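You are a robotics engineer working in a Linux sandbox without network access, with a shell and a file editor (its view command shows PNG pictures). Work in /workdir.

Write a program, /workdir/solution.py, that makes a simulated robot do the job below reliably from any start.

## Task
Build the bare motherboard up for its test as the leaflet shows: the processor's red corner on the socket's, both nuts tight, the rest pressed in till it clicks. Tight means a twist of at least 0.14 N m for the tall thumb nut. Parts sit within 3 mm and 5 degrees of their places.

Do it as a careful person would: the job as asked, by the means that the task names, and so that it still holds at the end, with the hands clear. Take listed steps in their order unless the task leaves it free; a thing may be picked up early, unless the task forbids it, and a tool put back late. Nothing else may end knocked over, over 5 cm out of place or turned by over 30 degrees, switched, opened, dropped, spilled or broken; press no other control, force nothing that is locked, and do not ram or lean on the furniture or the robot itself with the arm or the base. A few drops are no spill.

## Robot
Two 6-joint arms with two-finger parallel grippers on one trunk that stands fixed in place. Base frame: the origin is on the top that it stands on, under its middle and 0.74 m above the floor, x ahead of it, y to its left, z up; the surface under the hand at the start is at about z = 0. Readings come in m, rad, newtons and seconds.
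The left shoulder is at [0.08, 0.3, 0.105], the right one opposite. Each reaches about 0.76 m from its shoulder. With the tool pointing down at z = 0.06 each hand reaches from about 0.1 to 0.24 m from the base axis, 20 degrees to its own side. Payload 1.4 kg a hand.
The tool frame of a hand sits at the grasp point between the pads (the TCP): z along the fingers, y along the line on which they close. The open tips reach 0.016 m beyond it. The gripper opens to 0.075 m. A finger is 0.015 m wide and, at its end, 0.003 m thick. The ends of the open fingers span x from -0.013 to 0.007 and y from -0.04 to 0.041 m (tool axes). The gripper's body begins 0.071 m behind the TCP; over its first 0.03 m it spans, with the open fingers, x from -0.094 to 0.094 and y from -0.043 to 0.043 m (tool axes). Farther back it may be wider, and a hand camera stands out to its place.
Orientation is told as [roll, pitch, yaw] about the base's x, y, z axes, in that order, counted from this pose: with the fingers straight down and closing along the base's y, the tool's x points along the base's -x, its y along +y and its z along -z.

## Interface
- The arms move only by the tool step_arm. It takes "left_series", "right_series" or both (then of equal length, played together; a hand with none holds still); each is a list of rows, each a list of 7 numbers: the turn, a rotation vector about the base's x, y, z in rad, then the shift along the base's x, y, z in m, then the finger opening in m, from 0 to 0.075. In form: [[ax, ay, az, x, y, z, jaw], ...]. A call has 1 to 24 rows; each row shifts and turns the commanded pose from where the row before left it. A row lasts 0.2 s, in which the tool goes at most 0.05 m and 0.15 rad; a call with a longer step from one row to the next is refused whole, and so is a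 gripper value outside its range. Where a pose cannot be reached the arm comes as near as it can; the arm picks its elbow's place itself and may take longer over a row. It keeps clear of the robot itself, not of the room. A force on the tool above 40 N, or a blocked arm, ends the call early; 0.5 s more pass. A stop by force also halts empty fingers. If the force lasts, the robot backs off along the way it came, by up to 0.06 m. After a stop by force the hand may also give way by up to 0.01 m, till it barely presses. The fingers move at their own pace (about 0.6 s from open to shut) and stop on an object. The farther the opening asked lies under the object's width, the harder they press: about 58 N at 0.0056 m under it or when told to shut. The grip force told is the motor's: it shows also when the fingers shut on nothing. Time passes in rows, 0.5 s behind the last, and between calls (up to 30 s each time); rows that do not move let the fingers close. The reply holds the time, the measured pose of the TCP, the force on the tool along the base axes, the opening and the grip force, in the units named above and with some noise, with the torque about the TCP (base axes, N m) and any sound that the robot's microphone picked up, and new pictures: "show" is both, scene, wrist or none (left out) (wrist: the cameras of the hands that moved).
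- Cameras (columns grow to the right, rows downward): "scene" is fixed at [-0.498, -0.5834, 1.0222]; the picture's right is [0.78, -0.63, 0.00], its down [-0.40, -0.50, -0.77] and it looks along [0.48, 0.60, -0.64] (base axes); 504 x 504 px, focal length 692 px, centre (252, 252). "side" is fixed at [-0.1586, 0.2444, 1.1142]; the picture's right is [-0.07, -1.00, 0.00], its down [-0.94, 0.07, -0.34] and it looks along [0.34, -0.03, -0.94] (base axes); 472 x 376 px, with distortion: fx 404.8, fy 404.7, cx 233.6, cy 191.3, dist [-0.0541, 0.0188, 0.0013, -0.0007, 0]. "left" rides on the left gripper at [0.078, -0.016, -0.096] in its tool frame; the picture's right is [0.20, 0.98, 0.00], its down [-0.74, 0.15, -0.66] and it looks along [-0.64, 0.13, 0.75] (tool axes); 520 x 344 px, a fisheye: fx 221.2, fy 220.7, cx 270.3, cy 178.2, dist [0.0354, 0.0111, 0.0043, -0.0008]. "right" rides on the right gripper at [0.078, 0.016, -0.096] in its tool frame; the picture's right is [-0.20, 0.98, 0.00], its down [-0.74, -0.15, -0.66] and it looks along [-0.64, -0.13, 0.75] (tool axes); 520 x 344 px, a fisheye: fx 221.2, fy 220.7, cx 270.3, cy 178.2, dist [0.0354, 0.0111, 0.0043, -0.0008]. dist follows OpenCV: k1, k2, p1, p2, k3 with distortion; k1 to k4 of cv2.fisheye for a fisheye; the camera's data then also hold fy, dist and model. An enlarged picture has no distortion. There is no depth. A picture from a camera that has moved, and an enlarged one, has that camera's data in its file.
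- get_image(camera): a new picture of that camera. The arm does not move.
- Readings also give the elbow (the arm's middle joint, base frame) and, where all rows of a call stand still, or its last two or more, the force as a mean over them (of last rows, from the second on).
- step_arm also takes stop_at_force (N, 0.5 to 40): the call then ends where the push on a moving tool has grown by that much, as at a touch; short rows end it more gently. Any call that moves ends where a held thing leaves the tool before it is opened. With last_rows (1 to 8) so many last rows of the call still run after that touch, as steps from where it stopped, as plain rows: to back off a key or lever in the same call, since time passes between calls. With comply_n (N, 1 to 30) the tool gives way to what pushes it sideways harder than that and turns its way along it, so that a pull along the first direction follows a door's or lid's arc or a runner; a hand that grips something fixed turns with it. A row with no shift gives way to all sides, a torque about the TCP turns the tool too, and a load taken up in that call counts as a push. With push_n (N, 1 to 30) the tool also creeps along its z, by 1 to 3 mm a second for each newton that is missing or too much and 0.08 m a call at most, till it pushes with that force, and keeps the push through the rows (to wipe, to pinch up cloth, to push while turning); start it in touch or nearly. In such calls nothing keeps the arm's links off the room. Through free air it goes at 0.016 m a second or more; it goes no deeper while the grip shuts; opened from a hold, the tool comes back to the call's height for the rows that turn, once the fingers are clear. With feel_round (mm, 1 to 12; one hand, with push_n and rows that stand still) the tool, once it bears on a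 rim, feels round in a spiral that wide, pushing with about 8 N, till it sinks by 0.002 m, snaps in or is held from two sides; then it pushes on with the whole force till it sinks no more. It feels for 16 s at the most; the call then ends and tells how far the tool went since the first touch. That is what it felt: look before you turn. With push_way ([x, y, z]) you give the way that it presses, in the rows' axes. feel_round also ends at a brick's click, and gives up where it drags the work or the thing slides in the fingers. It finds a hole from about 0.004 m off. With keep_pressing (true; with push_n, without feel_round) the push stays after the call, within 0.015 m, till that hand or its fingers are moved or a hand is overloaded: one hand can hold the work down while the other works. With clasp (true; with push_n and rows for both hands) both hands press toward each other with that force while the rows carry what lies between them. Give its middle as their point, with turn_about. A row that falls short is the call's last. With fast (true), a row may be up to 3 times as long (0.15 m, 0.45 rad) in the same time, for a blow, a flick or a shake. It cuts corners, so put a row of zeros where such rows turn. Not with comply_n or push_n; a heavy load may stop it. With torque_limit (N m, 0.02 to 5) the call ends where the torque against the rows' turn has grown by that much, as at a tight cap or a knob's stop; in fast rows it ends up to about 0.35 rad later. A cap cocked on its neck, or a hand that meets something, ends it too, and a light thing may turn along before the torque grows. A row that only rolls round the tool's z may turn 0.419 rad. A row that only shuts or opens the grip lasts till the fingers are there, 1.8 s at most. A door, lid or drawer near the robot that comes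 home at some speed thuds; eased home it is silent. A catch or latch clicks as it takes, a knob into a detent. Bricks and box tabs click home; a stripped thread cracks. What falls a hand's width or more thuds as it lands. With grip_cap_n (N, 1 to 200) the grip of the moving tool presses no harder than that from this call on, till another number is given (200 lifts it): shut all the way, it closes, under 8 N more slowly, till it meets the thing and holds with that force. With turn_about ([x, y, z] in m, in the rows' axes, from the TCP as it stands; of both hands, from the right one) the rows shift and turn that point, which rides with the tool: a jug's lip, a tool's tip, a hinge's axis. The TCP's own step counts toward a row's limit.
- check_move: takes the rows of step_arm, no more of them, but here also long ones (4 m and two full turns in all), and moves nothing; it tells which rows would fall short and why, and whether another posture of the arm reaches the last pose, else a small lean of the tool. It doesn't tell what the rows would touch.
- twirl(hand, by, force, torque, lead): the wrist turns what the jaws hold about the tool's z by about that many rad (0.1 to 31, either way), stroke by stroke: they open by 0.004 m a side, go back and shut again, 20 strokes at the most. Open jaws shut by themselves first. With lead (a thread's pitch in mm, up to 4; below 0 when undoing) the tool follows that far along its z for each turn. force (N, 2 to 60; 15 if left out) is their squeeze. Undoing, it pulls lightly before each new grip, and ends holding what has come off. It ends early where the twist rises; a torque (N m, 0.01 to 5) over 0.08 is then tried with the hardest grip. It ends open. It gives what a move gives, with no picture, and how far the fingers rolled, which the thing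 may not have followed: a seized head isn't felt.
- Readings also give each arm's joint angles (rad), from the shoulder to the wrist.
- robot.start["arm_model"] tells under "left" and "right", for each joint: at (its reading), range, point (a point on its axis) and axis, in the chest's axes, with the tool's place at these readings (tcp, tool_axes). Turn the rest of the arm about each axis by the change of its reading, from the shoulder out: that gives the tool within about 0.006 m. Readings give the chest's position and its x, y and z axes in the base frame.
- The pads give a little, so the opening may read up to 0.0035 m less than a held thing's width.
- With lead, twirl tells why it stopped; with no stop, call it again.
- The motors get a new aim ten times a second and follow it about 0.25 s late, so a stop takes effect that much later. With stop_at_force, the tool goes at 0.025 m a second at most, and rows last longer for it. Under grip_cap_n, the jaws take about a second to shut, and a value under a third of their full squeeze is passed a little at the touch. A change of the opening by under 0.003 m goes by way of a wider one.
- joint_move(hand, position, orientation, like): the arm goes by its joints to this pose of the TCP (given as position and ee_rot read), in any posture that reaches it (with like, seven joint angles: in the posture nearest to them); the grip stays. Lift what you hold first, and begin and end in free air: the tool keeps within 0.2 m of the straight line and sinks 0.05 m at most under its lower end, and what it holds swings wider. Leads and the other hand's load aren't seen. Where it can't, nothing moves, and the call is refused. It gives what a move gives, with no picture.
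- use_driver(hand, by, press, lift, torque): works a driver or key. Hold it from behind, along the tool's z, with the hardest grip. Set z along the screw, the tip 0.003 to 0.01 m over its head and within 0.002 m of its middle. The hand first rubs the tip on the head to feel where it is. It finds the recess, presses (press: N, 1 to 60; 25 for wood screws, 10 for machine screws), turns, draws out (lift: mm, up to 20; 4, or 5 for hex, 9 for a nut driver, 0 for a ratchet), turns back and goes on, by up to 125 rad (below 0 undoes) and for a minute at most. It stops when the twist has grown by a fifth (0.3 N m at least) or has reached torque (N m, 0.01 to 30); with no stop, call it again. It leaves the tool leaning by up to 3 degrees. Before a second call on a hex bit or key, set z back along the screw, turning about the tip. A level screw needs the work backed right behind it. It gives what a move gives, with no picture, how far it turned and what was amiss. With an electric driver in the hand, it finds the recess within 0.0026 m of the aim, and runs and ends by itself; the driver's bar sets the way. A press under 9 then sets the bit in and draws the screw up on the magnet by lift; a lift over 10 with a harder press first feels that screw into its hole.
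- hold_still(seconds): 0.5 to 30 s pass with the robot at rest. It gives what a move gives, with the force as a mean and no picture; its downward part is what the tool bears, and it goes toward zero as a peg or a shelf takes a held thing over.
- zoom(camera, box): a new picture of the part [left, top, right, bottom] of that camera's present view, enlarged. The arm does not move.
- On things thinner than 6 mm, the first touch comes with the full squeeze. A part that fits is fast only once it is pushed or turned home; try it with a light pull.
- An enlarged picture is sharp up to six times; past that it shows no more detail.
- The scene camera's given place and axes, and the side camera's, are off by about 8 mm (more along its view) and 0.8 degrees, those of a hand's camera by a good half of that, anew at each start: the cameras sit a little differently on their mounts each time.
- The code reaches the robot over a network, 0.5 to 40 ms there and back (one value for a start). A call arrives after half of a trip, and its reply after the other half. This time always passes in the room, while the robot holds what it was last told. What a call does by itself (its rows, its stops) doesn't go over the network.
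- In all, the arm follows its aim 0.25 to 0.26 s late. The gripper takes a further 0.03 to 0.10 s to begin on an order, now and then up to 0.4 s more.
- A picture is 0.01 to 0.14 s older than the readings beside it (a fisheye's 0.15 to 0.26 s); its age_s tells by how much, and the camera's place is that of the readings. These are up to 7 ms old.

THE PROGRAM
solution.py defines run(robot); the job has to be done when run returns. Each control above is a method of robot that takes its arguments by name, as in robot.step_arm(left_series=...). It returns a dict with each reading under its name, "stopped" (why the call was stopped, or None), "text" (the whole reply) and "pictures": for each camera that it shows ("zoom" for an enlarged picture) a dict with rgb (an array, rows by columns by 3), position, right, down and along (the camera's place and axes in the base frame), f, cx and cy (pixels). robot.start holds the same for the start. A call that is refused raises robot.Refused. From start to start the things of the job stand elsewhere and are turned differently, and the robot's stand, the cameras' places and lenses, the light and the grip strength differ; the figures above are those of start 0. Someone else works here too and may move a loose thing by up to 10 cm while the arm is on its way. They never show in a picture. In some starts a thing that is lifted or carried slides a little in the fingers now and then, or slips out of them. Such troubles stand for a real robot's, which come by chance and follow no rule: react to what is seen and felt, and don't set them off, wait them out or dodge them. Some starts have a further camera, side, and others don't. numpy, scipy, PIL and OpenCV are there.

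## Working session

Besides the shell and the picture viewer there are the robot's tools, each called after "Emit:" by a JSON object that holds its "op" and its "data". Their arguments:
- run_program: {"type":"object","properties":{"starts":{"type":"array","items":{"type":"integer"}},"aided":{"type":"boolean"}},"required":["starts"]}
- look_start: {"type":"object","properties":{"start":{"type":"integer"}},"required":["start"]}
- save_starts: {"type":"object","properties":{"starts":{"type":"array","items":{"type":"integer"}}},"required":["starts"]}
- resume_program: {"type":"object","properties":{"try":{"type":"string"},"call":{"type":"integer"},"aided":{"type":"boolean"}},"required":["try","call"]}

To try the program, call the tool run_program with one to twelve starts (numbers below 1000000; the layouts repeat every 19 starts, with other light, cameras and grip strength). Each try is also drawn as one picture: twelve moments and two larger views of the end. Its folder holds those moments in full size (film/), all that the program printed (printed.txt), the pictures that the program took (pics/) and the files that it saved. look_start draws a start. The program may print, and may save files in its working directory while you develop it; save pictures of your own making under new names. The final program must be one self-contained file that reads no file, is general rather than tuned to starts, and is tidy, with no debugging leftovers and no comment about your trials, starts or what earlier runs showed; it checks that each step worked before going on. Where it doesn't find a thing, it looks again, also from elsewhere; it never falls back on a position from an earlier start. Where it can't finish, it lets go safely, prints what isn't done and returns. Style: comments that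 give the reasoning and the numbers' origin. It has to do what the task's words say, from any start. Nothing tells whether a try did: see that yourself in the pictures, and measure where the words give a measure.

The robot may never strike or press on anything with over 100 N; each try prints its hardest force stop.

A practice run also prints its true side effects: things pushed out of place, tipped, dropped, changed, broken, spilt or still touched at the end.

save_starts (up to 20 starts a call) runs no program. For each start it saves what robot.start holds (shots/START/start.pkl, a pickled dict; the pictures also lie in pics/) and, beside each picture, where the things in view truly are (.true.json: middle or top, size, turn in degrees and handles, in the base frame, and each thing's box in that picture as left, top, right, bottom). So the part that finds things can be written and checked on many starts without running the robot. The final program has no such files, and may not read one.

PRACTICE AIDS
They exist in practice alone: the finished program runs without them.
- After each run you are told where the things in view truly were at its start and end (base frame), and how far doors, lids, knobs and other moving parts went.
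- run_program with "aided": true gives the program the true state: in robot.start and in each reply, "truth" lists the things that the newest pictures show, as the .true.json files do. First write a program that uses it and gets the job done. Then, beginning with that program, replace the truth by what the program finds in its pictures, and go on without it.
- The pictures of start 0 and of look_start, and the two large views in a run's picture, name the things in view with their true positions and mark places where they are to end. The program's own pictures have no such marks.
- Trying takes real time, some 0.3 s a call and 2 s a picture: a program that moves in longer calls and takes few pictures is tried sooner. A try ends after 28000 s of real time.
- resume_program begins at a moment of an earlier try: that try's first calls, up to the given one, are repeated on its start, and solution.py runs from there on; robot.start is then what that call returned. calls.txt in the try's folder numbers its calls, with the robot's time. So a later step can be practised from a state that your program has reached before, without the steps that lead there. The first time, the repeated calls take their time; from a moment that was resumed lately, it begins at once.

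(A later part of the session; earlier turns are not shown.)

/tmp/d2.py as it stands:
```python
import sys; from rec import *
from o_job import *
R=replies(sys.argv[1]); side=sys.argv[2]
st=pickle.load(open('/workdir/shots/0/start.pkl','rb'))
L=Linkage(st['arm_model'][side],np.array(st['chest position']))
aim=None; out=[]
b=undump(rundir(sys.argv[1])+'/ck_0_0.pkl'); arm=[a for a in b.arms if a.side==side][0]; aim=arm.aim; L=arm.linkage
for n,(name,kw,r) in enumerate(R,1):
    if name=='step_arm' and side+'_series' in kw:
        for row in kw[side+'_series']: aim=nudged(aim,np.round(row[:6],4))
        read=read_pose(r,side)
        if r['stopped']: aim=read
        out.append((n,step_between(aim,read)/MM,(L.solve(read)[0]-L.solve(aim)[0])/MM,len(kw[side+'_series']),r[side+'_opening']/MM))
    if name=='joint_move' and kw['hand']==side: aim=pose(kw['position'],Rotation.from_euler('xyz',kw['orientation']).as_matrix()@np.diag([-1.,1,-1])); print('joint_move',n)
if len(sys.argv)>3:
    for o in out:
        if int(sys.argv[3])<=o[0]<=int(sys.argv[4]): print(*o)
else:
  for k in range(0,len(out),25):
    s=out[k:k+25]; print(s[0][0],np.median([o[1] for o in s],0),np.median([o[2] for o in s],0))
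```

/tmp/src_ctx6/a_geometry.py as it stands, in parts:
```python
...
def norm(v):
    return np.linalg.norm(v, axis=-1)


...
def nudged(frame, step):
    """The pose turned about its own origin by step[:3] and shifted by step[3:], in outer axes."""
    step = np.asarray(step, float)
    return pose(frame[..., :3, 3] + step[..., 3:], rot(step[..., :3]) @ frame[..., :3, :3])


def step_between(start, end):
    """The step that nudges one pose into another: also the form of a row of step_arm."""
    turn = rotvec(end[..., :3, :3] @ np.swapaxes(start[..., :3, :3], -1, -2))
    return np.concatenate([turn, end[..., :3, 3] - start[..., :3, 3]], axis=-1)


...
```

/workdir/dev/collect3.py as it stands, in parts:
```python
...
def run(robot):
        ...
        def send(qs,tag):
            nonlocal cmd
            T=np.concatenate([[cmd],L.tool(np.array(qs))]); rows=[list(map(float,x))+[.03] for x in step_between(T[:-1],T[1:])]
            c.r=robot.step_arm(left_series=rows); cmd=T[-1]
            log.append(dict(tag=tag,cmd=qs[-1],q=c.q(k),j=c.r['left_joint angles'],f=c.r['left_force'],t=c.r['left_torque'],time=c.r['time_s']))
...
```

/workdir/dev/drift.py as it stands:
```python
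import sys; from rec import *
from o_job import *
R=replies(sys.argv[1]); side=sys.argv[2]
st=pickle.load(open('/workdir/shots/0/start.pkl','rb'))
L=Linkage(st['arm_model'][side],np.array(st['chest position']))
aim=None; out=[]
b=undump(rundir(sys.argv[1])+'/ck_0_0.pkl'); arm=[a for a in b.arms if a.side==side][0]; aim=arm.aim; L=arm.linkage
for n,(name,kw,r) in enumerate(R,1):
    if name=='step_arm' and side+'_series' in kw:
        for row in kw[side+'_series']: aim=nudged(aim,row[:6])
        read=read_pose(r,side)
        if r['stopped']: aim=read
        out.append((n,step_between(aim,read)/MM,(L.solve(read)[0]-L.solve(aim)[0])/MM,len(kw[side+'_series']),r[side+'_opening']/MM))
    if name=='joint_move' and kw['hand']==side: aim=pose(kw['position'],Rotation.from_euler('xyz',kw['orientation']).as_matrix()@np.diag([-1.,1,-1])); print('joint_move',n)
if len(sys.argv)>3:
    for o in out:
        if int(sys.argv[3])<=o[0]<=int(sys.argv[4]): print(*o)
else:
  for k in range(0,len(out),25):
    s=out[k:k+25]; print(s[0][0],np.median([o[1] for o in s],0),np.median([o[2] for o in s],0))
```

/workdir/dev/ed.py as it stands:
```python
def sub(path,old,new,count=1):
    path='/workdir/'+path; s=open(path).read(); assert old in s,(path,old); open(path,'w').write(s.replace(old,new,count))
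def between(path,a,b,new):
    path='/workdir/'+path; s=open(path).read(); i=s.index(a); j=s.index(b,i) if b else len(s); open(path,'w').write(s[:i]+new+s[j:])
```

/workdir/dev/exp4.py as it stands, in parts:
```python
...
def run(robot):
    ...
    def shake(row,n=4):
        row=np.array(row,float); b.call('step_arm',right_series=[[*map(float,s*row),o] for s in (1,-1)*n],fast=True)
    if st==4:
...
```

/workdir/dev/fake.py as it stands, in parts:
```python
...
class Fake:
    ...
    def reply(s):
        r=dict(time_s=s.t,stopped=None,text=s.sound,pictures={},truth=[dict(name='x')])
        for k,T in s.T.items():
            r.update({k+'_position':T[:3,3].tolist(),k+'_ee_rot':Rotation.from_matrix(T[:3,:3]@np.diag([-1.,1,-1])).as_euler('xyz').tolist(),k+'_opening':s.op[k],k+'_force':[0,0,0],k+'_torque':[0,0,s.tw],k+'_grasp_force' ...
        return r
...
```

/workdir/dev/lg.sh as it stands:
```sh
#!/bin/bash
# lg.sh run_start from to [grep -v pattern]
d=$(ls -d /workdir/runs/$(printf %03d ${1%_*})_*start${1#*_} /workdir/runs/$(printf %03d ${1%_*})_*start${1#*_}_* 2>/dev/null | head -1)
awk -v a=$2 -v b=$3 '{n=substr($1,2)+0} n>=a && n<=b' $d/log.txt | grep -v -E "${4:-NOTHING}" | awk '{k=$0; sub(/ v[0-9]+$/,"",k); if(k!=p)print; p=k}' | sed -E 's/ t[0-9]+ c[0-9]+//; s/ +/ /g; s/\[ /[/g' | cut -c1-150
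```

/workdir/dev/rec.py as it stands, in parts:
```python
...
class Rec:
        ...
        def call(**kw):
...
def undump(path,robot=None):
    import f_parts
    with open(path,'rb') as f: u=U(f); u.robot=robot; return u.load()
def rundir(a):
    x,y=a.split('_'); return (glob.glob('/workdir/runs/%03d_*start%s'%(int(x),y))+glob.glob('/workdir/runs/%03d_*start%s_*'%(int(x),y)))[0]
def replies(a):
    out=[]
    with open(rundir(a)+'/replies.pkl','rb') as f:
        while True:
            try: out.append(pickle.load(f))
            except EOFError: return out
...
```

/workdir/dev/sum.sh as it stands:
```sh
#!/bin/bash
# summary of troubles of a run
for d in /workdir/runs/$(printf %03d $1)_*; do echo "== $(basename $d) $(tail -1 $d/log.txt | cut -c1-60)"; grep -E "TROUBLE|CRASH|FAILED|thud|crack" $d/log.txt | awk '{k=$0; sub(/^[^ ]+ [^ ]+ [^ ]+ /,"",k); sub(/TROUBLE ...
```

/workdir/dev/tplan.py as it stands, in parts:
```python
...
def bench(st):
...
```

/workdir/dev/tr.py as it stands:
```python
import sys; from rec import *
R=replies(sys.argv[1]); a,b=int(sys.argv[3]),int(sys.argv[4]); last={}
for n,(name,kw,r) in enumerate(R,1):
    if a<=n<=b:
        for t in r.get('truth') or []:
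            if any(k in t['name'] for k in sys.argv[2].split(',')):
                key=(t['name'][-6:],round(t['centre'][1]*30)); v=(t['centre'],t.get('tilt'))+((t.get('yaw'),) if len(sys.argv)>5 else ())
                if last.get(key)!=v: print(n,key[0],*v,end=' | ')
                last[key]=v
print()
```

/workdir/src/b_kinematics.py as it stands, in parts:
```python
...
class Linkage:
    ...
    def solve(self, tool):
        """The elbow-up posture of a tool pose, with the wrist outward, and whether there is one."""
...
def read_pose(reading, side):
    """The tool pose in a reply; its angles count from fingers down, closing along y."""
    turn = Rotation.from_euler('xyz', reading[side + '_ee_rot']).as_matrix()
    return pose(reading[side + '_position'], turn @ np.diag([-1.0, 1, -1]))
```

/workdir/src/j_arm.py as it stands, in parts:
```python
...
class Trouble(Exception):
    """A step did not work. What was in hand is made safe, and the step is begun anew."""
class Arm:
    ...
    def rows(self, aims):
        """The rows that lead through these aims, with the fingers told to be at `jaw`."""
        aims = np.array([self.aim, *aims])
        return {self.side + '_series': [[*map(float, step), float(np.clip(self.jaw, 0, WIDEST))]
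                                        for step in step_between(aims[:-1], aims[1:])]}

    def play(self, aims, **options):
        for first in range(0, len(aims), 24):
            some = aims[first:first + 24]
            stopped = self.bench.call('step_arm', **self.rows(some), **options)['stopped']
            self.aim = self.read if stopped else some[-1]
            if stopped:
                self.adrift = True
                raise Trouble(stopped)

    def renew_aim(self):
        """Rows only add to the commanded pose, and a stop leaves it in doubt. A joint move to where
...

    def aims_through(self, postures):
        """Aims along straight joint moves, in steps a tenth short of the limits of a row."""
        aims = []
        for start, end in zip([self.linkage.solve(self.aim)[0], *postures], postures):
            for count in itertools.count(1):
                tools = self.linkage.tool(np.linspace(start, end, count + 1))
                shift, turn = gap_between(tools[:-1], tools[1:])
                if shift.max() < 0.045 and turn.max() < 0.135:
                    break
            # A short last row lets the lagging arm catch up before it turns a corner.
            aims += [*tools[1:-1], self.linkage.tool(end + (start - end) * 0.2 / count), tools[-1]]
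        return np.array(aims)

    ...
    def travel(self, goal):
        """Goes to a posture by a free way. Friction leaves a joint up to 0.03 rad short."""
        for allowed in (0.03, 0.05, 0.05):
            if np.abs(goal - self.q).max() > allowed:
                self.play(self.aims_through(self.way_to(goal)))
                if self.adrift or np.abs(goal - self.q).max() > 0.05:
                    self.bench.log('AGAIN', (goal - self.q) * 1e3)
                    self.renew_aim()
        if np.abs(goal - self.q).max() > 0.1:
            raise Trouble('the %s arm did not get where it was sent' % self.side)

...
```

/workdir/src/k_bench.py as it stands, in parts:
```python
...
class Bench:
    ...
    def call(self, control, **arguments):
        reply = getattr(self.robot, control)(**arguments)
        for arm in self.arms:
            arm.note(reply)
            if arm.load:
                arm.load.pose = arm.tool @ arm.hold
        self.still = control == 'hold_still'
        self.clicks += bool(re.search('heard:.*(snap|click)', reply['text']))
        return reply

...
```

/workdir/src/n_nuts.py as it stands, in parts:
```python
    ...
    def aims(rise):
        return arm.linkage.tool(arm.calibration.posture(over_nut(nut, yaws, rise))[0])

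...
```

```bash
cd /workdir/dev; bash lg.sh 16_12 1068 1135 "inspect|board"; bash lg.sh 16_12 1135 1275 "inspect|board|hold|down|push [36]"; echo;  bash lg.sh 16_0 3630 3747 "inspect|board"
```

```text
#1068 seated? cooler 0.83 [2.2 -5.8 9.4 0.1 -0. 0.2] err [0. -0.5 0.2] v115
#1068 STEP 15 fitting the fan
#1074 plan fan 1.62 [('pick', 'left', 296)]
#1077 take fan 0.84 [2.1 -0.8 0.6 -0.1 0.4 0.1] err [-0.2 0.6 -0. ] v118
#1089 shut 48.8 50.0 [2.7 -1. 0. 0.1 0. -0.6]
#1092 hold fan [0.81, 0.81, 0.81] [1.7 -1.3 -0.5 -0.3 -0.1 -0.3] err [0.2 0. 0.2] v119
#1096 hold fan [0.77, 0.77, 0.77] [-2. 2.8 -3.1 0.1 -0.2 -0.8] err [-0.2 -0. 0.6] v120
#1097 UNSETTLED 0 [10.6 4. 8.1 3.4 0.5 0.9]
#1099 UNSETTLED 0 [5. 4.7 0.3 3.9 -0.2 1.8]
#1100 hover [0. 0.] [2.1 2.7 1. 3.7 -0.3 8.2]
#1101 down [1.1 -0.2 1.5 3.9 -0.1 3.9]
#1102 push 3 [1.2 -0.2 -0. 3.7 -0.1 3.9] [-0.1 -1.4 2.6]
#1103 push 6 [2.2 -0.2 -1.6 3.6 0.1 3.6] [0.6 -0.6 6.2]
#1104 push 10 [6.2 -2. -0.6 3.9 0.9 2.9] [1.2 -0.9 9.3]
#1110 hold fan [0.83, 0.83, 0.83] [0.6 2. -0.1 -0.1 -0.1 -0.5] err [-0.1 -0.1 0.2] v121
#1114 UNSETTLED 1 [2.1 6.7 0.7 0.9 0.6 -1.3]
#1115 hover [0.4 0. ] [0.3 3.7 -0.1 2.1 0.2 6.2]
#1116 down [-2.5 -2.1 0.4 3.2 -0.6 3.5]
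#1117 push 3 [-2.5 -0.2 -1.2 3. -0.4 3.6] [-0.4 -1.1 2. ]
#1118 push 6 [1.5 -0.1 -1.7 3.2 -0.1 3.3] [0.4 -0.9 5.8]
#1119 push 10 [6.4 -1.8 -0.4 3.6 0.6 2.5] [-0.8 -0.1 7.4]
#1120 push 15 [6.5 -3.8 -1.3 3.7 0.9 2.1] [-0.7 -0.4 14.3]
#1121 push 20 [10.5 -6.5 -1.1 4.1 1.5 1.6] [-2.3 1.3 16.2]
#1126 hold fan [0.78, 0.78, 0.78] [1.6 2.7 1.8 -0.1 -0.1 -0.5] err [-0.4 0.9 0.5] v122
#1127 UNSETTLED 0 [6. 6.4 -2.3 3.5 -0.8 -0.9]
#1129 UNSETTLED 0 [4. 3.4 -0.4 3.7 -0.6 0.3]
#1130 hover [-0.5 0.5] [4. 3.4 -0.3 3.5 -0.5 6.6]
#1131 down [3.2 -0.5 -0.6 3.5 0.2 3.6]
#1132 push 3 [4.1 1.5 -1.1 3.5 0.3 3.5] [-1. 0.2 2.2]
#1133 push 6 [4.1 1.5 1. 3.4 0.3 3.2] [-1.8 0.8 4.5]
#1134 push 10 [6.1 -1.3 1.5 3.6 0.7 2.7] [1. -1.7 8.9]
#1135 push 15 [10.1 -0.2 -0.8 3.8 1.1 2.1] [-1.5 1.2 12.8]
#1135 push 15 [10.1 -0.2 -0.8 3.8 1.1 2.1] [-1.5 1.2 12.8]
#1136 push 20 [11.1 -5. 0.5 4.1 1.5 1.7] [-3.2 1.1 18.6]
#1145 UNSETTLED 1 [7.3 8.9 1.3 0.3 1.2 -2.9]
#1146 hover [0.1 -0.9] [3.5 4. 1.6 1.9 0.3 5.6]
#1150 push 10 [5.5 2.2 2.1 2.8 0.3 2.8] [-1.9 1.3 8.9]
#1151 push 15 [5.5 2.2 2. 2.7 0.4 2.4] [-1.4 0.5 13.7]
#1152 push 20 [7.5 4.1 1.1 2.8 0.6 1.8] [-0.3 -0.3 17.2]
#1160 UNSETTLED 1 [5.1 4.3 6.4 1.2 1. -0. ]
#1164 UNSETTLED 2 [5.4 4.3 -2.2 0.7 0.2 -2.1]
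#1165 hover [0.7 0.9] [1.5 0.3 0.3 2.3 -0.4 5.5]
#1169 push 10 [5.6 -0.5 -2. 3.7 -0.3 2.7] [-0.7 0.7 8.2]
#1170 push 15 [5.6 -0.5 -2.2 3.7 -0.2 2. ] [-1.5 -1.3 13.7]
#1171 push 20 [8.6 -4.2 -1.1 4.2 0.3 1.6] [-0.9 0.4 18.2]
#1181 UNSETTLED 1 [4.1 4.4 4.9 1.7 0.4 -1.5]
#1182 hover [-1.3 -0.2] [1.3 1.5 4.4 3.4 -0.6 6.9]
#1186 push 10 [4.3 -0.3 4.8 4. -0. 2.7] [-1.3 -0.1 9.1]
#1187 push 15 [6.3 1.7 4.3 3.9 0.1 2.2] [-0.3 0.5 13.6]
#1188 push 20 [7.3 -2.1 5.5 4.3 0.5 1.8] [-1.1 0.8 18. ]
#1194 UNSETTLED 0 [2.5 5.5 8. 3.6 -1.3 -0.4]
#1196 UNSETTLED 0 [2.4 6.4 9.7 3.4 -1.2 -0.3]
#1197 hover [1.2 -0.8] [2.4 6.4 10. 3.1 -1. 6.1]
#1201 push 10 [2.7 1.6 5.4 3.6 -0.7 2.8] [-0.2 0.4 9.3]
#1202 push 15 [5.7 1.7 5.6 3.6 -0.4 2.4] [-1.7 1.6 13.4]
#1203 push 20 [7.6 1.8 6.4 3.5 -0.2 1.9] [-2.3 0.6 17.9]
#1210 UNSETTLED 0 [5.9 6.4 7.7 3. -1.2 -1.2]
#1212 UNSETTLED 0 [5.9 6.5 7.7 3.1 -1.3 -1. ]
#1213 hover [-0.4 1.5] [5.9 6.5 7.6 2.9 -1.1 5.3]
#1217 push 10 [7.9 3.7 8.1 3.4 -0.5 3. ] [-2.6 0.8 7.4]
#1224 UNSETTLED 0 [6.7 3.7 10.1 4.6 0.9 -0.6]
#1226 UNSETTLED 0 [6.7 3.7 11.4 4.6 1.1 0. ]
#1227 hover [-0.8 -1.5] [6.7 3.7 11.3 4.5 1.3 6. ]
#1231 push 10 [8.6 3.8 12.2 4.6 1.2 2.8] [-1.2 0.6 7.5]
#1232 push 15 [8.6 1.9 13.3 4.8 1.8 2.2] [-2.4 1.5 12.7]
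#1233 push 20 [9.7 1.9 12. 4.8 1.8 1.8] [-2.1 0.7 17.4]
#1235 TROUBLE fitting the fan it does not go into its seat
#1237 plan fan 2.26 []
#1247 hover [0. 0.] [-0.5 0.2 1.9 -0. 0.3 5.6]
#1249 > step_arm {} heard: snap
#1260 seated? fan 0.85 [3. -3.2 -1.3 -0.2 0.2 -0.4] err [-0.2 0.5 0.3] v130
#1260 STEP 16 fitting the memory stick
#1267 plan memory stick 1.2 [('pick', 'right', 191)]
#1270 take memory stick 0.87 [-1.3 -4.1 3.5 0.5 -0.6 1. ] err [0.5 -0.6 1.4] v133

#3634 shut 0.6 1.6 [0.1 1.9 0. 0.6 0. -0.1]
#3639 hold network card [0.8, 0.8, 0.8] [-6.3 1.3 0.1 -0.6 -0. -0.6] err [-0.1 1.2 -0.2] v353
#3642 hold network card [0.81, 0.82, 0.81] [-7.7 -1.4 -0.2 -0.4 -0. -0.6] err [0.3 0.6 0.3] v354
#3645 take network card 0.91 [7.4 -0.4 -2.2 -2.5 -1.7 -0.5] err [-2.2 -0.3 -0.1] v355
#3650 shut 0.6 1.6 [3.6 -1. -0. -0.1 -0. 0.5]
#3655 hold network card [0.86, 0.86, 0.86] [5.1 -3.1 -1.1 -0.1 -0.3 -0.1] err [-2. -0.2 -0.4] v356
#3656 > step_arm {} heard: thud | stopped in row 7 (left hand): the held thing left the tool; the commanded pose is now the measured one
#3656 TROUBLE fitting the network card stopped in row 7 (left hand): the held thing left the tool; the commanded pose is now the measured one
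#3671 survey left 60 54 292.2 v359
#3674 survey left 46 53 291.9 v360
#3677 survey left 46 45 368.7 v361
#3680 survey left 11 39 311.5 v362
#3680 found network card 0.85 0.23 at [-29 -289 22]
#3686 plan network card 6.04 [('pick', 'right', 281), ('hand', 'left', 58)]
#3690 take network card 0.9 [-15.2 -12.3 -0. 1.8 -0.5 0.8] err [0.9 0.1 -0.6] v365
#3696 shut 42.2 44.0 [1.5 -0.7 0. -0.4 0. -0.6]
#3699 hold network card [0.91, 0.91, 0.91] [-1.3 2.1 1.1 0.4 -0. -0.5] err [0.3 0.8 -0. ] v366
#3702 hold network card [0.89, 0.89, 0.89] [-2.4 2.2 1.1 0.4 -0. -0.4] err [0.4 0.7 0. ] v367
#3705 take network card 0.76 [-6.1 6.8 3.2 -0.9 -1.9 -0. ] err [-0.5 -1.1 -0.1] v368
#3714 shut 0.6 1.6 [1.1 -0.5 0. 0. -0. 0.2]
#3719 hold network card [0.79, 0.79, 0.79] [3.3 -0.3 -0.5 -0.1 -0.2 -0. ] err [-0.4 -0.2 0. ] v369
#3723 hold network card [0.77, 0.76, 0.75] [2.2 3.2 -1.6 0.2 -0.2 -0.1] err [0.4 -0.2 0.2] v370
#3730 hover [0. 0.] [-0.4 -2.6 -1.3 0.5 0.3 10.1]
#3731 down [2.5 -2.6 -2.4 -0.6 0.7 6.7]
#3732 push 3 [4.2 -0.5 -2.6 -0.9 0.6 6.4] [-0.6 0. 1.6]
#3733 push 6 [2.1 4.4 -2.1 -1.1 0.7 5.6] [-0.2 -0.7 3.4]
#3734 push 10 [1.8 8.4 -2.6 -1.3 0.2 3.3] [2.5 0.9 9.5]
#3735 > step_arm {} heard: snap
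#3735 push 15 [1.3 14.4 1. -2.7 0.4 -0.8] [1.3 -0.3 13.5]
#3746 seated? network card 0.86 [0.9 -2.9 -2.9 -0. 0.1 0.3] err [-0.6 1. 0.3] v371
#3747 END
```

```bash
cd /workdir/dev; cat tplan.py why.py show.py ed.py; sed -n 1,200p tposes.py | head -60
```

```text
"""planning costs of all parts in a layout"""
import sys,os; sys.path.insert(0,'/workdir/dev')
from main import *
from fake import Fake
from tposes import NAMES
from cal_parts import hyps
from pcal import truth
def bench(st):
    F=Fake(st); b=Bench(F); b.out=[]; b.log=lambda *a,**k:b.out.append(a); b.base=pose(-board_at(st)); b.unseen=[]
    for a in b.arms:
        a.calibration.told_base=b.base; a.calibration.values=a.calibration.values*0; a.q=a.RESTING; a.aim=a.linkage.tool(a.q); a.tool=a.calibration.tool(a.q)
    f='/workdir/dev/views%d.pkl'%st
    T=[(K,F) for K,F,q,t in undump(f)[2]] if os.path.exists(f) else [(NAMES[t['name']],pose(t['at']-hyps(t)[0][0]@NAMES[t['name']].shape.middle,hyps(t)[0][0])) for t in truth(st) if t['name'] in NAMES]
    for th in b.things:
        k=next((k for k,x in enumerate(T) if x[0] is th.kind),None)
        if k is not None: th.pose=T.pop(k)[1]; th.doubt=spread(.01,.001)
    return b
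if __name__=='__main__':
  for st in map(int,sys.argv[1:]):
    b=bench(st); o=[]
    for K in KINDS:
        for th,seat in zip([t for t in b.things if t.kind is K],K.seats):
            if th.pose is None: o.append(K.name[:4]+' ?'); continue
            try: c=plan_grips(b,th,seat); o.append('%s %.1f%s'%(K.name[:4],b.out[-1][2],''.join(s.how[0] for s in c[1:-1]))) if b.out[-1][2]>3 else 0
            except Trouble: o.append('%s NONE%s%s'%(K.name[:4],b.out[-1][1],(th.middle*1e3).astype(int)))
            th.pose=seat
    print(st,'; '.join(o))
from tplan import *
import f_parts
nm={id(v.shape if isinstance(v,Kind) else v):k for k,v in vars(f_parts).items() if isinstance(v,(Shape,Kind))}
def why(b,th,n=3):
    tools,widths,own=th.kind.grips; at=th.pose@tools; print(th.name,'mid',th.middle/MM,'up in part axes',th.pose[2,:3]*100,'n',len(tools))
    for a in b.arms:
        q,room=a.calibration.posture(visit(at,STANDOFF)); g=guard_gap(a.linkage,q).min(1); down=at[:,2,2]<-.15; ok=down&(room.min(1)>.04)
        print('  ',a.side,'r %.0f'%(norm((th.middle-apply(b.base,a.linkage.foot))[:2])/MM),'down',down.sum(),'reach',ok.sum(),'at grip only',(down&(room[:,3]>.02)).sum(),'bestroom %.2f'%room.min(1)[down].max(),'guard',np.sort(g[ok])[-3:]/MM)
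        k=np.flatnonzero(ok&(g>-.025))
        if not len(k): continue
        B=b.bodies(th,*b.arms); G=np.array([a.clearance(q[k],widths[k,None]+SLACK,[x],8*MM).min(1) for x in B])
        print('     ',['g%d dz%.2f gap%.1f %s guard%.0f'%(k[j],at[k[j],2,2],G[:,j].min()/MM,nm.get(id(B[G[:,j].argmin()][0])),g[k[j]]/MM) for j in np.argsort(-G.min(0))[:n]])
if __name__=='__main__':
  for x in sys.argv[1:]:
    st,n=x.split(':'); b=bench(int(st)); print(st,end=' '); why(b,next(t for t in b.things if t.name.startswith(n)))
import sys; sys.path.insert(0,'/workdir/dev')
from rec import *
from o_job import *
from pcal import crop
ims=[]
for x in sys.argv[1:]:
    st,n=x.split(':'); V,close,T=undump('/workdir/dev/views%s.pkl'%st); K,F,q,t=next(t for t in T if t[0].name.startswith(n))
    W=sorted([v for v in V if v.holds(v.pixels(t['at']),50) and not v.blocked(t['at'][None]+.003*Z)[0]],key=lambda v:norm(v.eye-t['at'])/v.f)
    for v in W[:1]:
        im=crop(v,K.shape,F,320,gamma=.8,pad=int(.045*v.f/norm(v.eye-t['at'])),over=False); cv2.putText(im,x,(0,14),0,.5,(255,0,0)); ims.append(im)
ims+=[0*ims[0]]*(-len(ims)%5); cv2.imwrite('/tmp/m.png',np.vstack([np.hstack(ims[k:k+5]) for k in range(0,len(ims),5)])[...,::-1])
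def sub(path,old,new,count=1):
    path='/workdir/'+path; s=open(path).read(); assert old in s,(path,old); open(path,'w').write(s.replace(old,new,count))
def between(path,a,b,new):
    path='/workdir/'+path; s=open(path).read(); i=s.index(a); j=s.index(b,i) if b else len(s); open(path,'w').write(s[:i]+new+s[j:])
"""rough true poses of all parts for each layout, for offline planner tests"""
from data import *
from f_parts import *
from pcal import truth,board_at
NAMES={'test processor':PROCESSOR,'socket frame':FRAME,'heat sink cooler':COOLER,'tall thumb nut':NUT,'clip-on fan':FAN,'silver memory stick':MEMORY,'square heat sink':SQUARE_SINK,'long heat sink':LONG_SINK,'boot stick':BOOT_STICK,'start button plug':BUTTON,'buzzer':BUZZER,'graphics card':GRAPHICS_CARD,'network card':NETWORK_CARD}
if __name__=='__main__':
    import json,glob
    for s in (1,3,8,12,16):
        for f in sorted(glob.glob(f'/workdir/shots/{s}/pics/*scene.true.json')):
            for t in json.load(open(f))['things']:
                if 'card' in t['name'] or t.get('tilt',0)>5: print(s,t)
```

```bash
cd /workdir/dev
python3 - <<'E'
from ed import *
sub('src/j_arm.py','''            stopped = self.bench.call('step_arm', **self.rows(some), **options)['stopped']
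            self.aim = self.read if stopped else some[-1]
            if stopped:
                self.adrift = True
                raise Trouble(stopped)
''','''            reply = self.bench.call('step_arm', **self.rows(some), **options)
            # After a stop or a row that fell short, the next rows count from where the hand got to.
            self.aim = self.read if reply['stopped'] or 'out of reach' in reply['text'] else some[-1]
            if reply['stopped']:
                raise Trouble(reply['stopped'])
''')
E
grep -n "adrift\|renew_aim" ../src/*.py fake.py; grep -h -c AGAIN ../runs/016*/log.txt; python3 - <<'E'
from rec import *
for run in ('16_0','16_7','16_12','16_16'):
    for n,(name,kw,r) in enumerate(replies(run),1):
        if name=='step_arm':
            for l in r['text'].split('\n'):
                if 'out of reach' in l: print(run,n,len(kw.get('left_series',kw.get('right_series'))),l[:5],l[55:170])
        if name=='joint_move': print(run,n,'jm')
E
python3 drift.py 16_0 left 1485 1500 | cut -c1-60; grep -c "out of reach" ../runs/016*/log.txt
```

```text
../src/j_arm.py:39:        self.aim, self.jaw, self.adrift = self.read, self.opening, False
../src/j_arm.py:91:    def renew_aim(self):
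../src/j_arm.py:102:        self.adrift = False
../src/j_arm.py:197:                if self.adrift or np.abs(goal - self.q).max() > 0.05:
../src/j_arm.py:199:                    self.renew_aim()
../src/m_handle.py:214:        if arm.adrift:
../src/m_handle.py:215:            arm.renew_aim()
1
1
0
0
16_0 1493 jm
16_0 1534 jm
16_0 1606 jm
16_0 3471 24 left  n: row 20 (row 20: the arm can't take that pose from this posture; short by 0.008 m and 0.0 rad)
16_0 3472 11 left  n: row 1 (row 1: the arm can't take that pose from this posture; short by 0.027 m and 0.105 rad)
16_0 3474 jm
16_0 3659 jm
16_12 1479 4 left  n: row 4 (row 4: joint 4 at its end (1 is at the shoulder); short by 0.007 m and 0.0 rad)
16_12 1768 jm
joint_move 1493
joint_move 1534
joint_move 1606
joint_move 3474
joint_move 3659
1485 [-3.8 11.5 -3.8 -4.6 -6.4 -0.7] [-21.2  -1.1   5.    6.
1486 [-6.1 15.   0.  -4.8 -6.5 -0.8] [-19.8   0.4   4.    9.
1487 [-6.1 15.1 -6.  -5.  -6.5 -0.5] [-19.9   0.4   2.8  10.
1488 [16.9 -9.4  8.2 -1.  -3.4  0.7] [-19.8   4.3  -5.1   1.
1489 [ 0.2  8.9  6.4 -6.5 -6.4  0.2] [-28.2  -1.   -0.4   9.
1490 [0. 0. 0. 0. 0. 0.] [0. 0. 0. 0. 0. 0.] 1 0.0
1494 [-0.8  2.1 -2.   0.1 -0.2 -0.1] [ 0.7  1.6 -1.6  1.3  1
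1495 [ 0.5  3.6 -2.   0.7 -1.4 -2.2] [-1.8  8.3 -0.4 -4.7  1
1496 [-3.   6.6 -4.7 -0.1 -1.4 -0.6] [-3.3  4.7 -3.6  5.4  3
1497 [ -4.6 -14.9  -3.5   2.4   0.4   3. ] [ 3.9 -6.2 -4.9 -
1498 [-2.1 -5.  -3.2  1.4  1.5  1.9] [ 6.7 -1.2 -6.1  1.7  0
1499 [-0.3 -1.5  2.9 -0.1  1.   0.9] [ 3.  -3.6  0.5  1.5 -0
1500 [ 0.1 -1.2  1.9 -0.5  0.   2.8] [-0.4 -4.5 -6.4  9.9 -0
../runs/016_start0/log.txt:2
../runs/016_start12/log.txt:1
../runs/016_start16/log.txt:0
../runs/016_start7/log.txt:0
```

```bash
cd /workdir/dev; sed 's/aim=nudged(aim,row\[:6\])/aim=nudged(aim,np.round(row[:6],4))/' drift.py > d2.py; python3 d2.py 16_0 left | head -36 | cut -c1-50 | awk 'NR%4==0'; echo; python3 drift.py 16_0 left | head -36 | cut -c1-50 | awk 'NR%4==0'; sed 's/aim=nudged(aim,row\[:6\])/aim=nudged(aim,row[:6]); aim[:3,3]=aim[:3,3].round(4)/' drift.py > d2.py; echo; python3 d2.py 16_0 left | head -36 | cut -c1-50 | awk 'NR%4==0'; sed -n 660,662p ../runs/016_start0/calls.txt | cut -c1-300; rm d2.py
```

```text
joint_move 3474
177 [ 3.  -1.8  1.3  0.4  0.   1.4] [ 0.3 -1.1 -1.
335 [ 3.5  5.9  2.1 -0.7  1.4 -0.4] [ 2.4  1.9  2.
480 [ 0.4  1.6 -0.1 -0.1 -0.4 -0.3] [-0.9  2.1 -0.
606 [-0.4  2.   0.8 -0.2 -0.2  0.3] [ 0.3  0.4 -2.
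724 [ 0.5  2.4  0.9  0.5  0.1 -0.1] [ 1.3  3.  -4.
840 [-0.8  4.3  1.9  0.1  0.7 -0.1] [ 2.1  3.1 -2.
954 [ 0.2  7.   0.6 -0.1  0.7 -0.9] [1.7 2.4 0.3 4
1066 [-0.6  8.4 -1.1  0.1  0.2 -0.3] [ 1.6  6.2 -6

joint_move 3474
177 [ 2.6 -1.8  0.7  0.6  0.9  2.7] [ 2.9 -1.4 -9.
335 [ 4.1  6.   1.2 -0.6  3.   1.8] [ 7.6 -0.4 -2.
480 [-0.7  1.9 -2.1 -0.5  0.5  2.1] [ 2.3 -0.1 -8.
606 [-0.8  1.9 -1.1 -0.8 -0.3  2.2] [-0.4 -2.9 -6.
724 [ 0.1  2.6 -1.  -0.6 -0.5  1.9] [-1.9 -0.3 -7.
840 [ 0.3  3.5 -0.  -1.6 -0.8  1.8] [-4.1 -1.5 -3.
954 [-0.2  5.5 -1.  -2.1 -1.8  1. ] [-7.7 -1.8 -1.
1066 [-1.7  7.5 -3.1 -2.5 -2.6  1.1] [-10.   -2.7 

joint_move 3474
177 [ 2.6 -1.8  0.7  0.4  0.   1.4] [ 0.5 -1.3 -0.
335 [ 4.1  6.   1.2 -0.7  1.4 -0.4] [ 2.1  2.2  2.
480 [-0.7  1.9 -2.1 -0.1 -0.4 -0.3] [-1.   2.  -0.
606 [-0.8  1.9 -1.1 -0.2 -0.2  0.3] [ 0.9  0.5 -2.
724 [ 0.1  2.6 -1.   0.5  0.1 -0.1] [ 1.2  3.3 -3.
840 [ 0.3  3.5 -0.   0.1  0.7 -0.1] [ 2.   3.3 -1.
954 [-0.2  5.5 -1.  -0.1  0.7 -0.9] [1.9 2.7 1.3 2
1066 [-1.7  7.5 -3.1  0.1  0.2 -0.3] [ 1.9  4.5 -4
660 907.3 s step_arm
661 908.0 s step_arm
662 909.2 s step_arm
```

```bash
cd /workdir/dev; cat > d2.py <<'E'
import sys; from rec import *
from o_job import *
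D=np.diag([-1.,1,-1])
def eul(n):
    def f(a,row):
        a=nudged(a,row); a[:3,:3]=Rotation.from_euler('xyz',Rotation.from_matrix(a[:3,:3]@D).as_euler('xyz').round(n)).as_matrix()@D; return a
    return f
def quat(n):
    def f(a,row):
        a=nudged(a,row); a[:3,:3]=Rotation.from_quat(Rotation.from_matrix(a[:3,:3]).as_quat().round(n)).as_matrix(); return a
    return f
def mat(n):
    def f(a,row):
        a=nudged(a,row); a[:3,:3]=Rotation.from_matrix(a[:3,:3].round(n)).as_matrix(); return a
    return f
M={'none':lambda a,r:nudged(a,r),'r3':lambda a,r:nudged(a,np.round(r,3)),'r4':lambda a,r:nudged(a,np.round(r,4)),'e3':eul(3),'e4':eul(4),'q4':quat(4),'m4':mat(4)}
for run,side,N in (('16_0','left',1480),('16_12','left',1470),('16_7','right',1370),('16_16','right',1400)):
  R=replies(run)[:N]; b=undump(rundir(run)+'/ck_0_0.pkl'); arm=[a for a in b.arms if a.side==side][0]; o=[]
  for k,f in M.items():
    aim=arm.aim; out=[]
    for name,kw,r in R:
        if name=='step_arm' and side+'_series' in kw:
            for row in kw[side+'_series']: aim=f(aim,np.array(row[:6])); aim[:3,3]=aim[:3,3].round(4)
            out.append(step_between(aim,read_pose(r,side))/MM)
    out=np.array(out); o.append('%s %.2f'%(k,np.median(norm(out[:,:3]))))
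  print(run,o,np.median(norm(out[:,3:])),np.median(out[:100],0),np.median(out[-100:],0))
E
python3 d2.py 2>&1 | grep -v -i "gimbal\|return a"
```

```text
16_0 ['none 7.94', 'r3 25.39', 'r4 8.50', 'e3 26.38', 'e4 7.19', 'q4 7.20', 'm4 8.45'] 1.8814887722226787 [ 1.1 -0.8  0.  -0.1  0.   0.7] [-1.8  7.7 -1.7  0.2  0.2  0. ]
16_12 ['none 8.29', 'r3 15.32', 'r4 8.52', 'e3 23.53', 'e4 8.23', 'q4 8.89', 'm4 8.68'] 1.9131126469709154 [-0.1  0.3  1.   0.  -0.1  0.4] [ 0.7 -1.6  8.9  0.1 -0.2  0.6]
16_7 ['none 7.69', 'r3 14.03', 'r4 7.94', 'e3 17.27', 'e4 7.82', 'q4 8.06', 'm4 7.80'] 1.8055470085267968 [-1.1 -1.  -0.7  0.  -0.3  0.2] [ 1.7 -1.4 -0.7 -0.2 -0.2  0.2]
16_16 ['none 7.72', 'r3 11.63', 'r4 7.80', 'e3 17.14', 'e4 8.13', 'q4 8.69', 'm4 7.74'] 1.92483371171422 [0.5 0.8 0.4 0.1 0.2 0.5] [-1.4  3.4 -1.4 -0.3  0.3 -0.2]
```

```bash
cd /workdir/dev; rm d2.py; python3 - <<'E'
from ed import *
between('src/j_arm.py','    def renew_aim(self):','    def aims_through','')
sub('src/j_arm.py','self.aim, self.jaw, self.adrift = self.read, self.opening, False','self.aim, self.jaw = self.read, self.opening')
sub('src/j_arm.py','''        aims = np.array([self.aim, *aims])
''','''        aims = np.array([self.aim, *aims])
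        aims[:, :3, 3] = aims[:, :3, 3].round(4)  # as the robot does; else its roundings would add up
''')
between('src/j_arm.py','                if self.adrift or','        if np.abs(goal - self.q).max() > 0.1:','''                # Rows only add to the commanded pose, so what is known of it is kept true by where
                # the hand comes to rest in free air.
                share = 1.0 if np.abs(goal - self.q).max() > 0.05 else 0.12
                self.aim = nudged(self.aim, share * step_between(self.aim, self.read))
''')
sub('src/m_handle.py','''        if arm.adrift:
            arm.renew_aim()
''','')
sub('dev/tplan.py','''    for th in b.things:
        k=next''','''    ck=sorted(glob.glob('/workdir/runs/*_start%d/ck_4_*.pkl'%st))
    if ck and not os.path.exists(f): T=[(t.kind,t.pose) for t in undump(ck[-1]).things if t.pose is not None]
    for th in b.things:
        k=next''')
E
python3 why.py 1:fan 3:fan 13:fan 8:squ 12:buz 16:gra 2:net 8:net 11:net 13:net 17:net | grep -v "reach 0 " | cut -c1-175; python3 show.py 1:fan 3:fan 13:fan 8:squ 12:buz 2:net 8:net 11:net 13:net 17:net
```

```text
1 fan mid [-172.6 -344.1   14.4] up in part axes [-4.1 24.7 96.8] n 496
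   left r 577 down 232 reach 19 at grip only 20 bestroom 1.13 guard [138.4 144.  145.5]
      ['g280 dz-0.71 gap-18.6 FOOT guard131', 'g266 dz-0.52 gap-20.0 HOLDERS guard136', 'g264 dz-0.52 gap-20.0 HOLDERS guard135']
   right r 102 down 232 reach 117 at grip only 141 bestroom 0.40 guard [14.5 15.8 21.6]
      ['g293 dz-0.86 gap-4.3 FOOT guard-7', 'g285 dz-0.86 gap-4.9 FOOT guard-12', 'g289 dz-0.86 gap-5.6 FOOT guard-16']
3 fan mid [ 202.5 -263.9    6.7] up in part axes [  0.5  -0.2 100. ] n 496
   left r 680 down 232 reach 9 at grip only 10 bestroom 0.84 guard [153.3 153.6 153.6]
      ['g280 dz-0.70 gap-8.4 MEMORY guard141', 'g264 dz-0.50 gap-22.1 TABLE guard154', 'g266 dz-0.50 gap-23.9 TABLE guard154']
   right r 485 down 232 reach 74 at grip only 78 bestroom 0.93 guard [148.6 148.7 148.7]
      ['g211 dz-0.87 gap-2.1 SURROUNDINGS guard138', 'g209 dz-0.87 gap-2.3 SURROUNDINGS guard138', 'g205 dz-0.97 gap-2.5 SURROUNDINGS guard120']
13 fan mid [-184.1 -316.9    7.6] up in part axes [ -0.3  -0.3 100. ] n 496
   left r 648 down 232 reach 12 at grip only 14 bestroom 0.99 guard [141.6 144.4 144.5]
      ['g280 dz-0.71 gap-28.8 FOOT guard140', 'g272 dz-0.71 gap-28.9 FOOT guard145', 'g282 dz-0.71 gap-28.9 FOOT guard142']
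   right r 96 down 232 reach 124 at grip only 140 bestroom 0.40 guard [19.8 20.2 22.4]
      ['g161 dz-0.86 gap-1.3 MAT guard2', 'g169 dz-0.86 gap-2.9 FOOT guard-6', 'g163 dz-0.86 gap-4.3 MAT guard1']
8 square heat sink mid [-189.7  219.4    7.7] up in part axes [ -1.2   0.8 100. ] n 288
   left r 81 down 88 reach 42 at grip only 53 bestroom 0.34 guard [2.3 3.4 3.9]
      ['g65 dz-0.87 gap-2.6 FOOT guard-9', 'g113 dz-0.87 gap-2.9 GRAPHICS_CARD guard-15', 'g67 dz-0.87 gap-6.9 FOOT guard-11']
   right r 600 down 88 reach 6 at grip only 6 bestroom 0.98 guard [146.8 148.8 150.3]
      ['g56 dz-0.51 gap-20.5 MAT guard149', 'g58 dz-0.51 gap-22.4 MAT guard150', 'g60 dz-0.71 gap-23.2 FOOT guard147']
12 buzzer mid [ 77.  213.3  18.3] up in part axes [-99.   11.    8.6] n 720
   left r 349 down 248 reach 58 at grip only 66 bestroom 0.84 guard [134.5 139.  139.5]
      ['g147 dz-0.99 gap1.1 MAT guard122', 'g648 dz-0.99 gap0.4 MAT guard123', 'g123 dz-0.93 gap0.1 MAT guard139']
   right r 726 down 248 reach 14 at grip only 14 bestroom 0.67 guard [149.6 151.3 151.5]
      ['g125 dz-0.36 gap-15.0 BOARD guard151', 'g113 dz-0.30 gap-15.7 BOARD guard149', 'g137 dz-0.36 gap-16.1 BOARD guard151']
16 graphics card mid [-164.   295.4   17.5] up in part axes [  0.  -88.6  46.4] n 340
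   left r 110 down 144 reach 56 at grip only 61 bestroom 0.37 guard [-16.4 -15.  -10.2]
      ['g139 dz-0.23 gap-83.5 SURROUNDINGS guard-10', 'g135 dz-0.23 gap-90.0 SURROUNDINGS guard-22', 'g147 dz-0.44 gap-91.2 SURROUNDINGS guard-16']
   right r 580 down 144 reach 21 at grip only 21 bestroom 1.12 guard [136.9 147.7 150.1]
      ['g46 dz-0.33 gap-7.3 MAT guard126', 'g45 dz-0.33 gap-10.5 BOARD guard137', 'g230 dz-0.44 gap-20.2 TABLE guard99']
2 network card mid [134.1  68.3  16.9] up in part axes [-14.2  99.    1.3] n 312
   left r 433 down 81 reach 27 at grip only 28 bestroom 1.12 guard [152.1 152.1 152.1]
      ['g261 dz-0.93 gap1.4 MAT guard137', 'g265 dz-0.80 gap0.7 MAT guard150', 'g263 dz-0.93 gap-1.4 MAT guard137']
   right r 600 down 81 reach 10 at grip only 15 bestroom 0.33 guard [133.3 134.8 135.2]
      ['g186 dz-0.80 gap-14.2 BOARD guard115', 'g188 dz-0.80 gap-15.6 BOARD guard115', 'g191 dz-0.62 gap-16.9 BOARD guard119']
8 network card mid [167.1 274.2  15.8] up in part axes [ -0.3  95.6 -29.4] n 312
   left r 440 down 107 reach 52 at grip only 65 bestroom 0.47 guard [119.1 120.6 129.6]
      ['g117 dz-0.26 gap-13.3 HOLDERS guard96', 'g139 dz-0.28 gap-13.5 MAT guard130', 'g138 dz-0.28 gap-13.7 HOLDERS guard119']
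   right r 783 down 107 reach 3 at grip only 3 bestroom 0.13 guard [142.1 142.5 142.9]
      ['g118 dz-0.21 gap-22.3 TABLE guard142', 'g100 dz-0.21 gap-29.2 TABLE guard143', 'g102 dz-0.21 gap-30.0 TABLE guard143']
11 network card mid [-126.6  377.7    4.6] up in part axes [  9.5 -99.5   0.4] n 312
   left r 153 down 82 reach 23 at grip only 29 bestroom 0.57 guard [ 9.3 26.2 27.1]
      ['g230 dz-0.91 gap-3.7 GRAPHICS_CARD guard27', 'g232 dz-0.91 gap-3.8 TABLE guard26', 'g226 dz-0.99 gap-3.8 FOOT guard9']
13 network card mid [ 25.2 257.7  17.6] up in part axes [10.4 99.4 -4.4] n 312
   left r 303 down 82 reach 30 at grip only 32 bestroom 0.79 guard [123.9 131.6 132.3]
      ['g307 dz-0.81 gap-0.6 HOLDERS guard112', 'g176 dz-0.99 gap-0.9 MAT guard114', 'g308 dz-0.81 gap-1.5 HOLDERS guard113']
   right r 609 down 82 reach 15 at grip only 16 bestroom 0.50 guard [143.3 143.4 144.3]
      ['g309 dz-0.63 gap-3.4 MAT guard133', 'g310 dz-0.63 gap-5.0 MAT guard133', 'g265 dz-0.63 gap-6.1 MAT guard134']
17 network card mid [ 94.4 361.6  10.1] up in part axes [ 9.8 94.9 29.8] n 312
   left r 409 down 141 reach 48 at grip only 51 bestroom 0.81 guard [146.5 147.2 147.4]
      ['g308 dz-0.77 gap-8.0 SURROUNDINGS guard139', 'g307 dz-0.77 gap-8.8 SURROUNDINGS guard139', 'g302 dz-0.95 gap-9.3 SURROUNDINGS guard93']
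```

View /tmp/m.png

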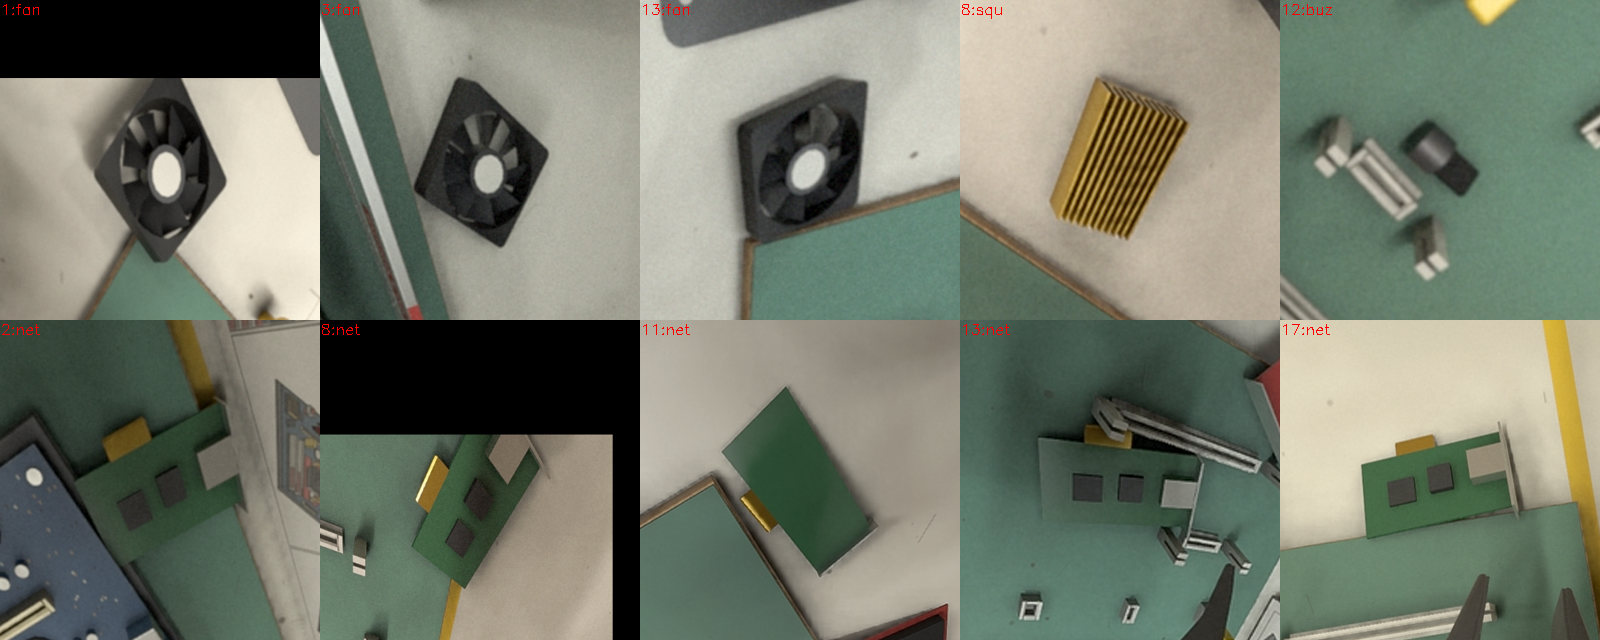

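```bash
cd /workdir/dev; cat > nutlag.py <<'E'
import sys; from rec import *
from o_job import *
run,a,c=sys.argv[1],int(sys.argv[2]),int(sys.argv[3])
R=replies(run); b=undump(rundir(run)+'/ck_0_0.pkl'); aim={x.side:x.aim for x in b.arms}; L={x.side:x.linkage for x in b.arms}; o=[]
for n,(name,kw,r) in enumerate(R,1):
    if name=='step_arm':
        side='left' if 'left_series' in kw else 'right'
        for row in kw[side+'_series']: aim[side]=nudged(aim[side],row[:6]); aim[side][:3,3]=aim[side][:3,3].round(4)
    if a<=n<=c and name=='hold_still':
        read=read_pose(r,side); t=[t for t in r.get('truth') or [] if 'nut' in t['name']]
        yaw=min(t,key=lambda t:norm(np.array(t['centre'][:2])-read[:2,3]))['yaw'] if t else 0
        o.append('%d:%d/%d/%d/%.1f'%(n%100,r[side+'_torque'][2]*100,-(L[side].solve(read)[0]-L[side].solve(aim[side])[0])[5]*1e3,yaw,r[side+'_opening']*1e3))
print(*o)
E
python3 nutlag.py 16_16 838 1000; echo; python3 nutlag.py 16_7 752 853; echo;  python3 nutlag.py 16_0 2340 2370
```

```text
50:2/9/-88/16.8 52:6/0/-92/16.8 55:8/22/-108/16.8 59:18/30/-139/16.8 61:17/32/-142/16.8 63:21/32/-146/16.8 65:20/31/-149/16.8 67:20/30/-152/16.8 69:24/37/-155/16.8 71:21/35/-157/16.8 73:24/30/-157/16.8 75:18/28/-158/16.5 77:18/24/-158/16.2 79:7/16/-158/15.8 82:28/43/-166/15.8 94:10/25/-120/16.8 96:6/22/-124/16.8 0:14/23/-155/16.8 3:16/25/-172/16.8 5:13/27/-175/16.8 8:17/27/168/16.8 10:15/25/165/16.8 12:13/22/161/16.8 15:16/30/145/16.5 17:16/28/141/16.5 19:19/27/138/16.5 21:21/28/135/16.5 23:16/28/132/16.5 25:15/26/131/16.5 27:10/17/131/16.2 30:18/29/121/15.5 32:19/29/118/15.5 34:19/34/115/15.5 36:21/30/111/15.8 38:9/29/108/15.8 41:18/36/90/15.8 43:14/30/87/15.8 46:22/34/69/15.8 48:22/35/66/15.8 50:22/38/62/15.8 52:19/37/59/15.8 54:19/38/55/15.8 56:20/38/52/15.8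 69:24/30/51/16.5 71:24/33/48/16.5 73:25/39/44/16.8 75:25/32/41/16.8 77:24/33/38/16.8 79:28/36/35/16.8 81:28/39/32/16.8 95:19/30/-166/16.5 97:18/19/-166/16.2 99:7/14/-166/15.8

64:11/26/125/16.0 66:9/25/121/16.0 69:23/32/104/15.8 71:24/41/101/15.8 73:21/39/97/15.8 75:22/40/94/15.8 77:26/45/90/15.8 79:31/47/87/15.8 92:13/27/-119/16.7 94:12/19/-123/16.7 97:15/29/-140/16.7 99:15/35/-143/16.7 1:13/31/-147/16.7 4:15/36/-164/16.8 6:11/31/-168/16.8 9:16/32/175/16.8 11:14/32/172/16.8 14:17/35/154/16.8 16:15/35/151/16.8 18:17/34/147/16.8 20:17/36/144/16.8 22:16/34/140/16.8 24:14/35/137/16.8 27:18/36/119/16.8 29:20/39/116/16.8 31:16/39/113/16.8 33:15/36/109/16.8 35:20/33/106/16.8 37:20/39/103/16.8 39:36/40/100/16.8 51:37/46/87/16.3 53:39/59/86/16.5

66:32/1686/41/16.7 68:30/1672/41/16.7
```

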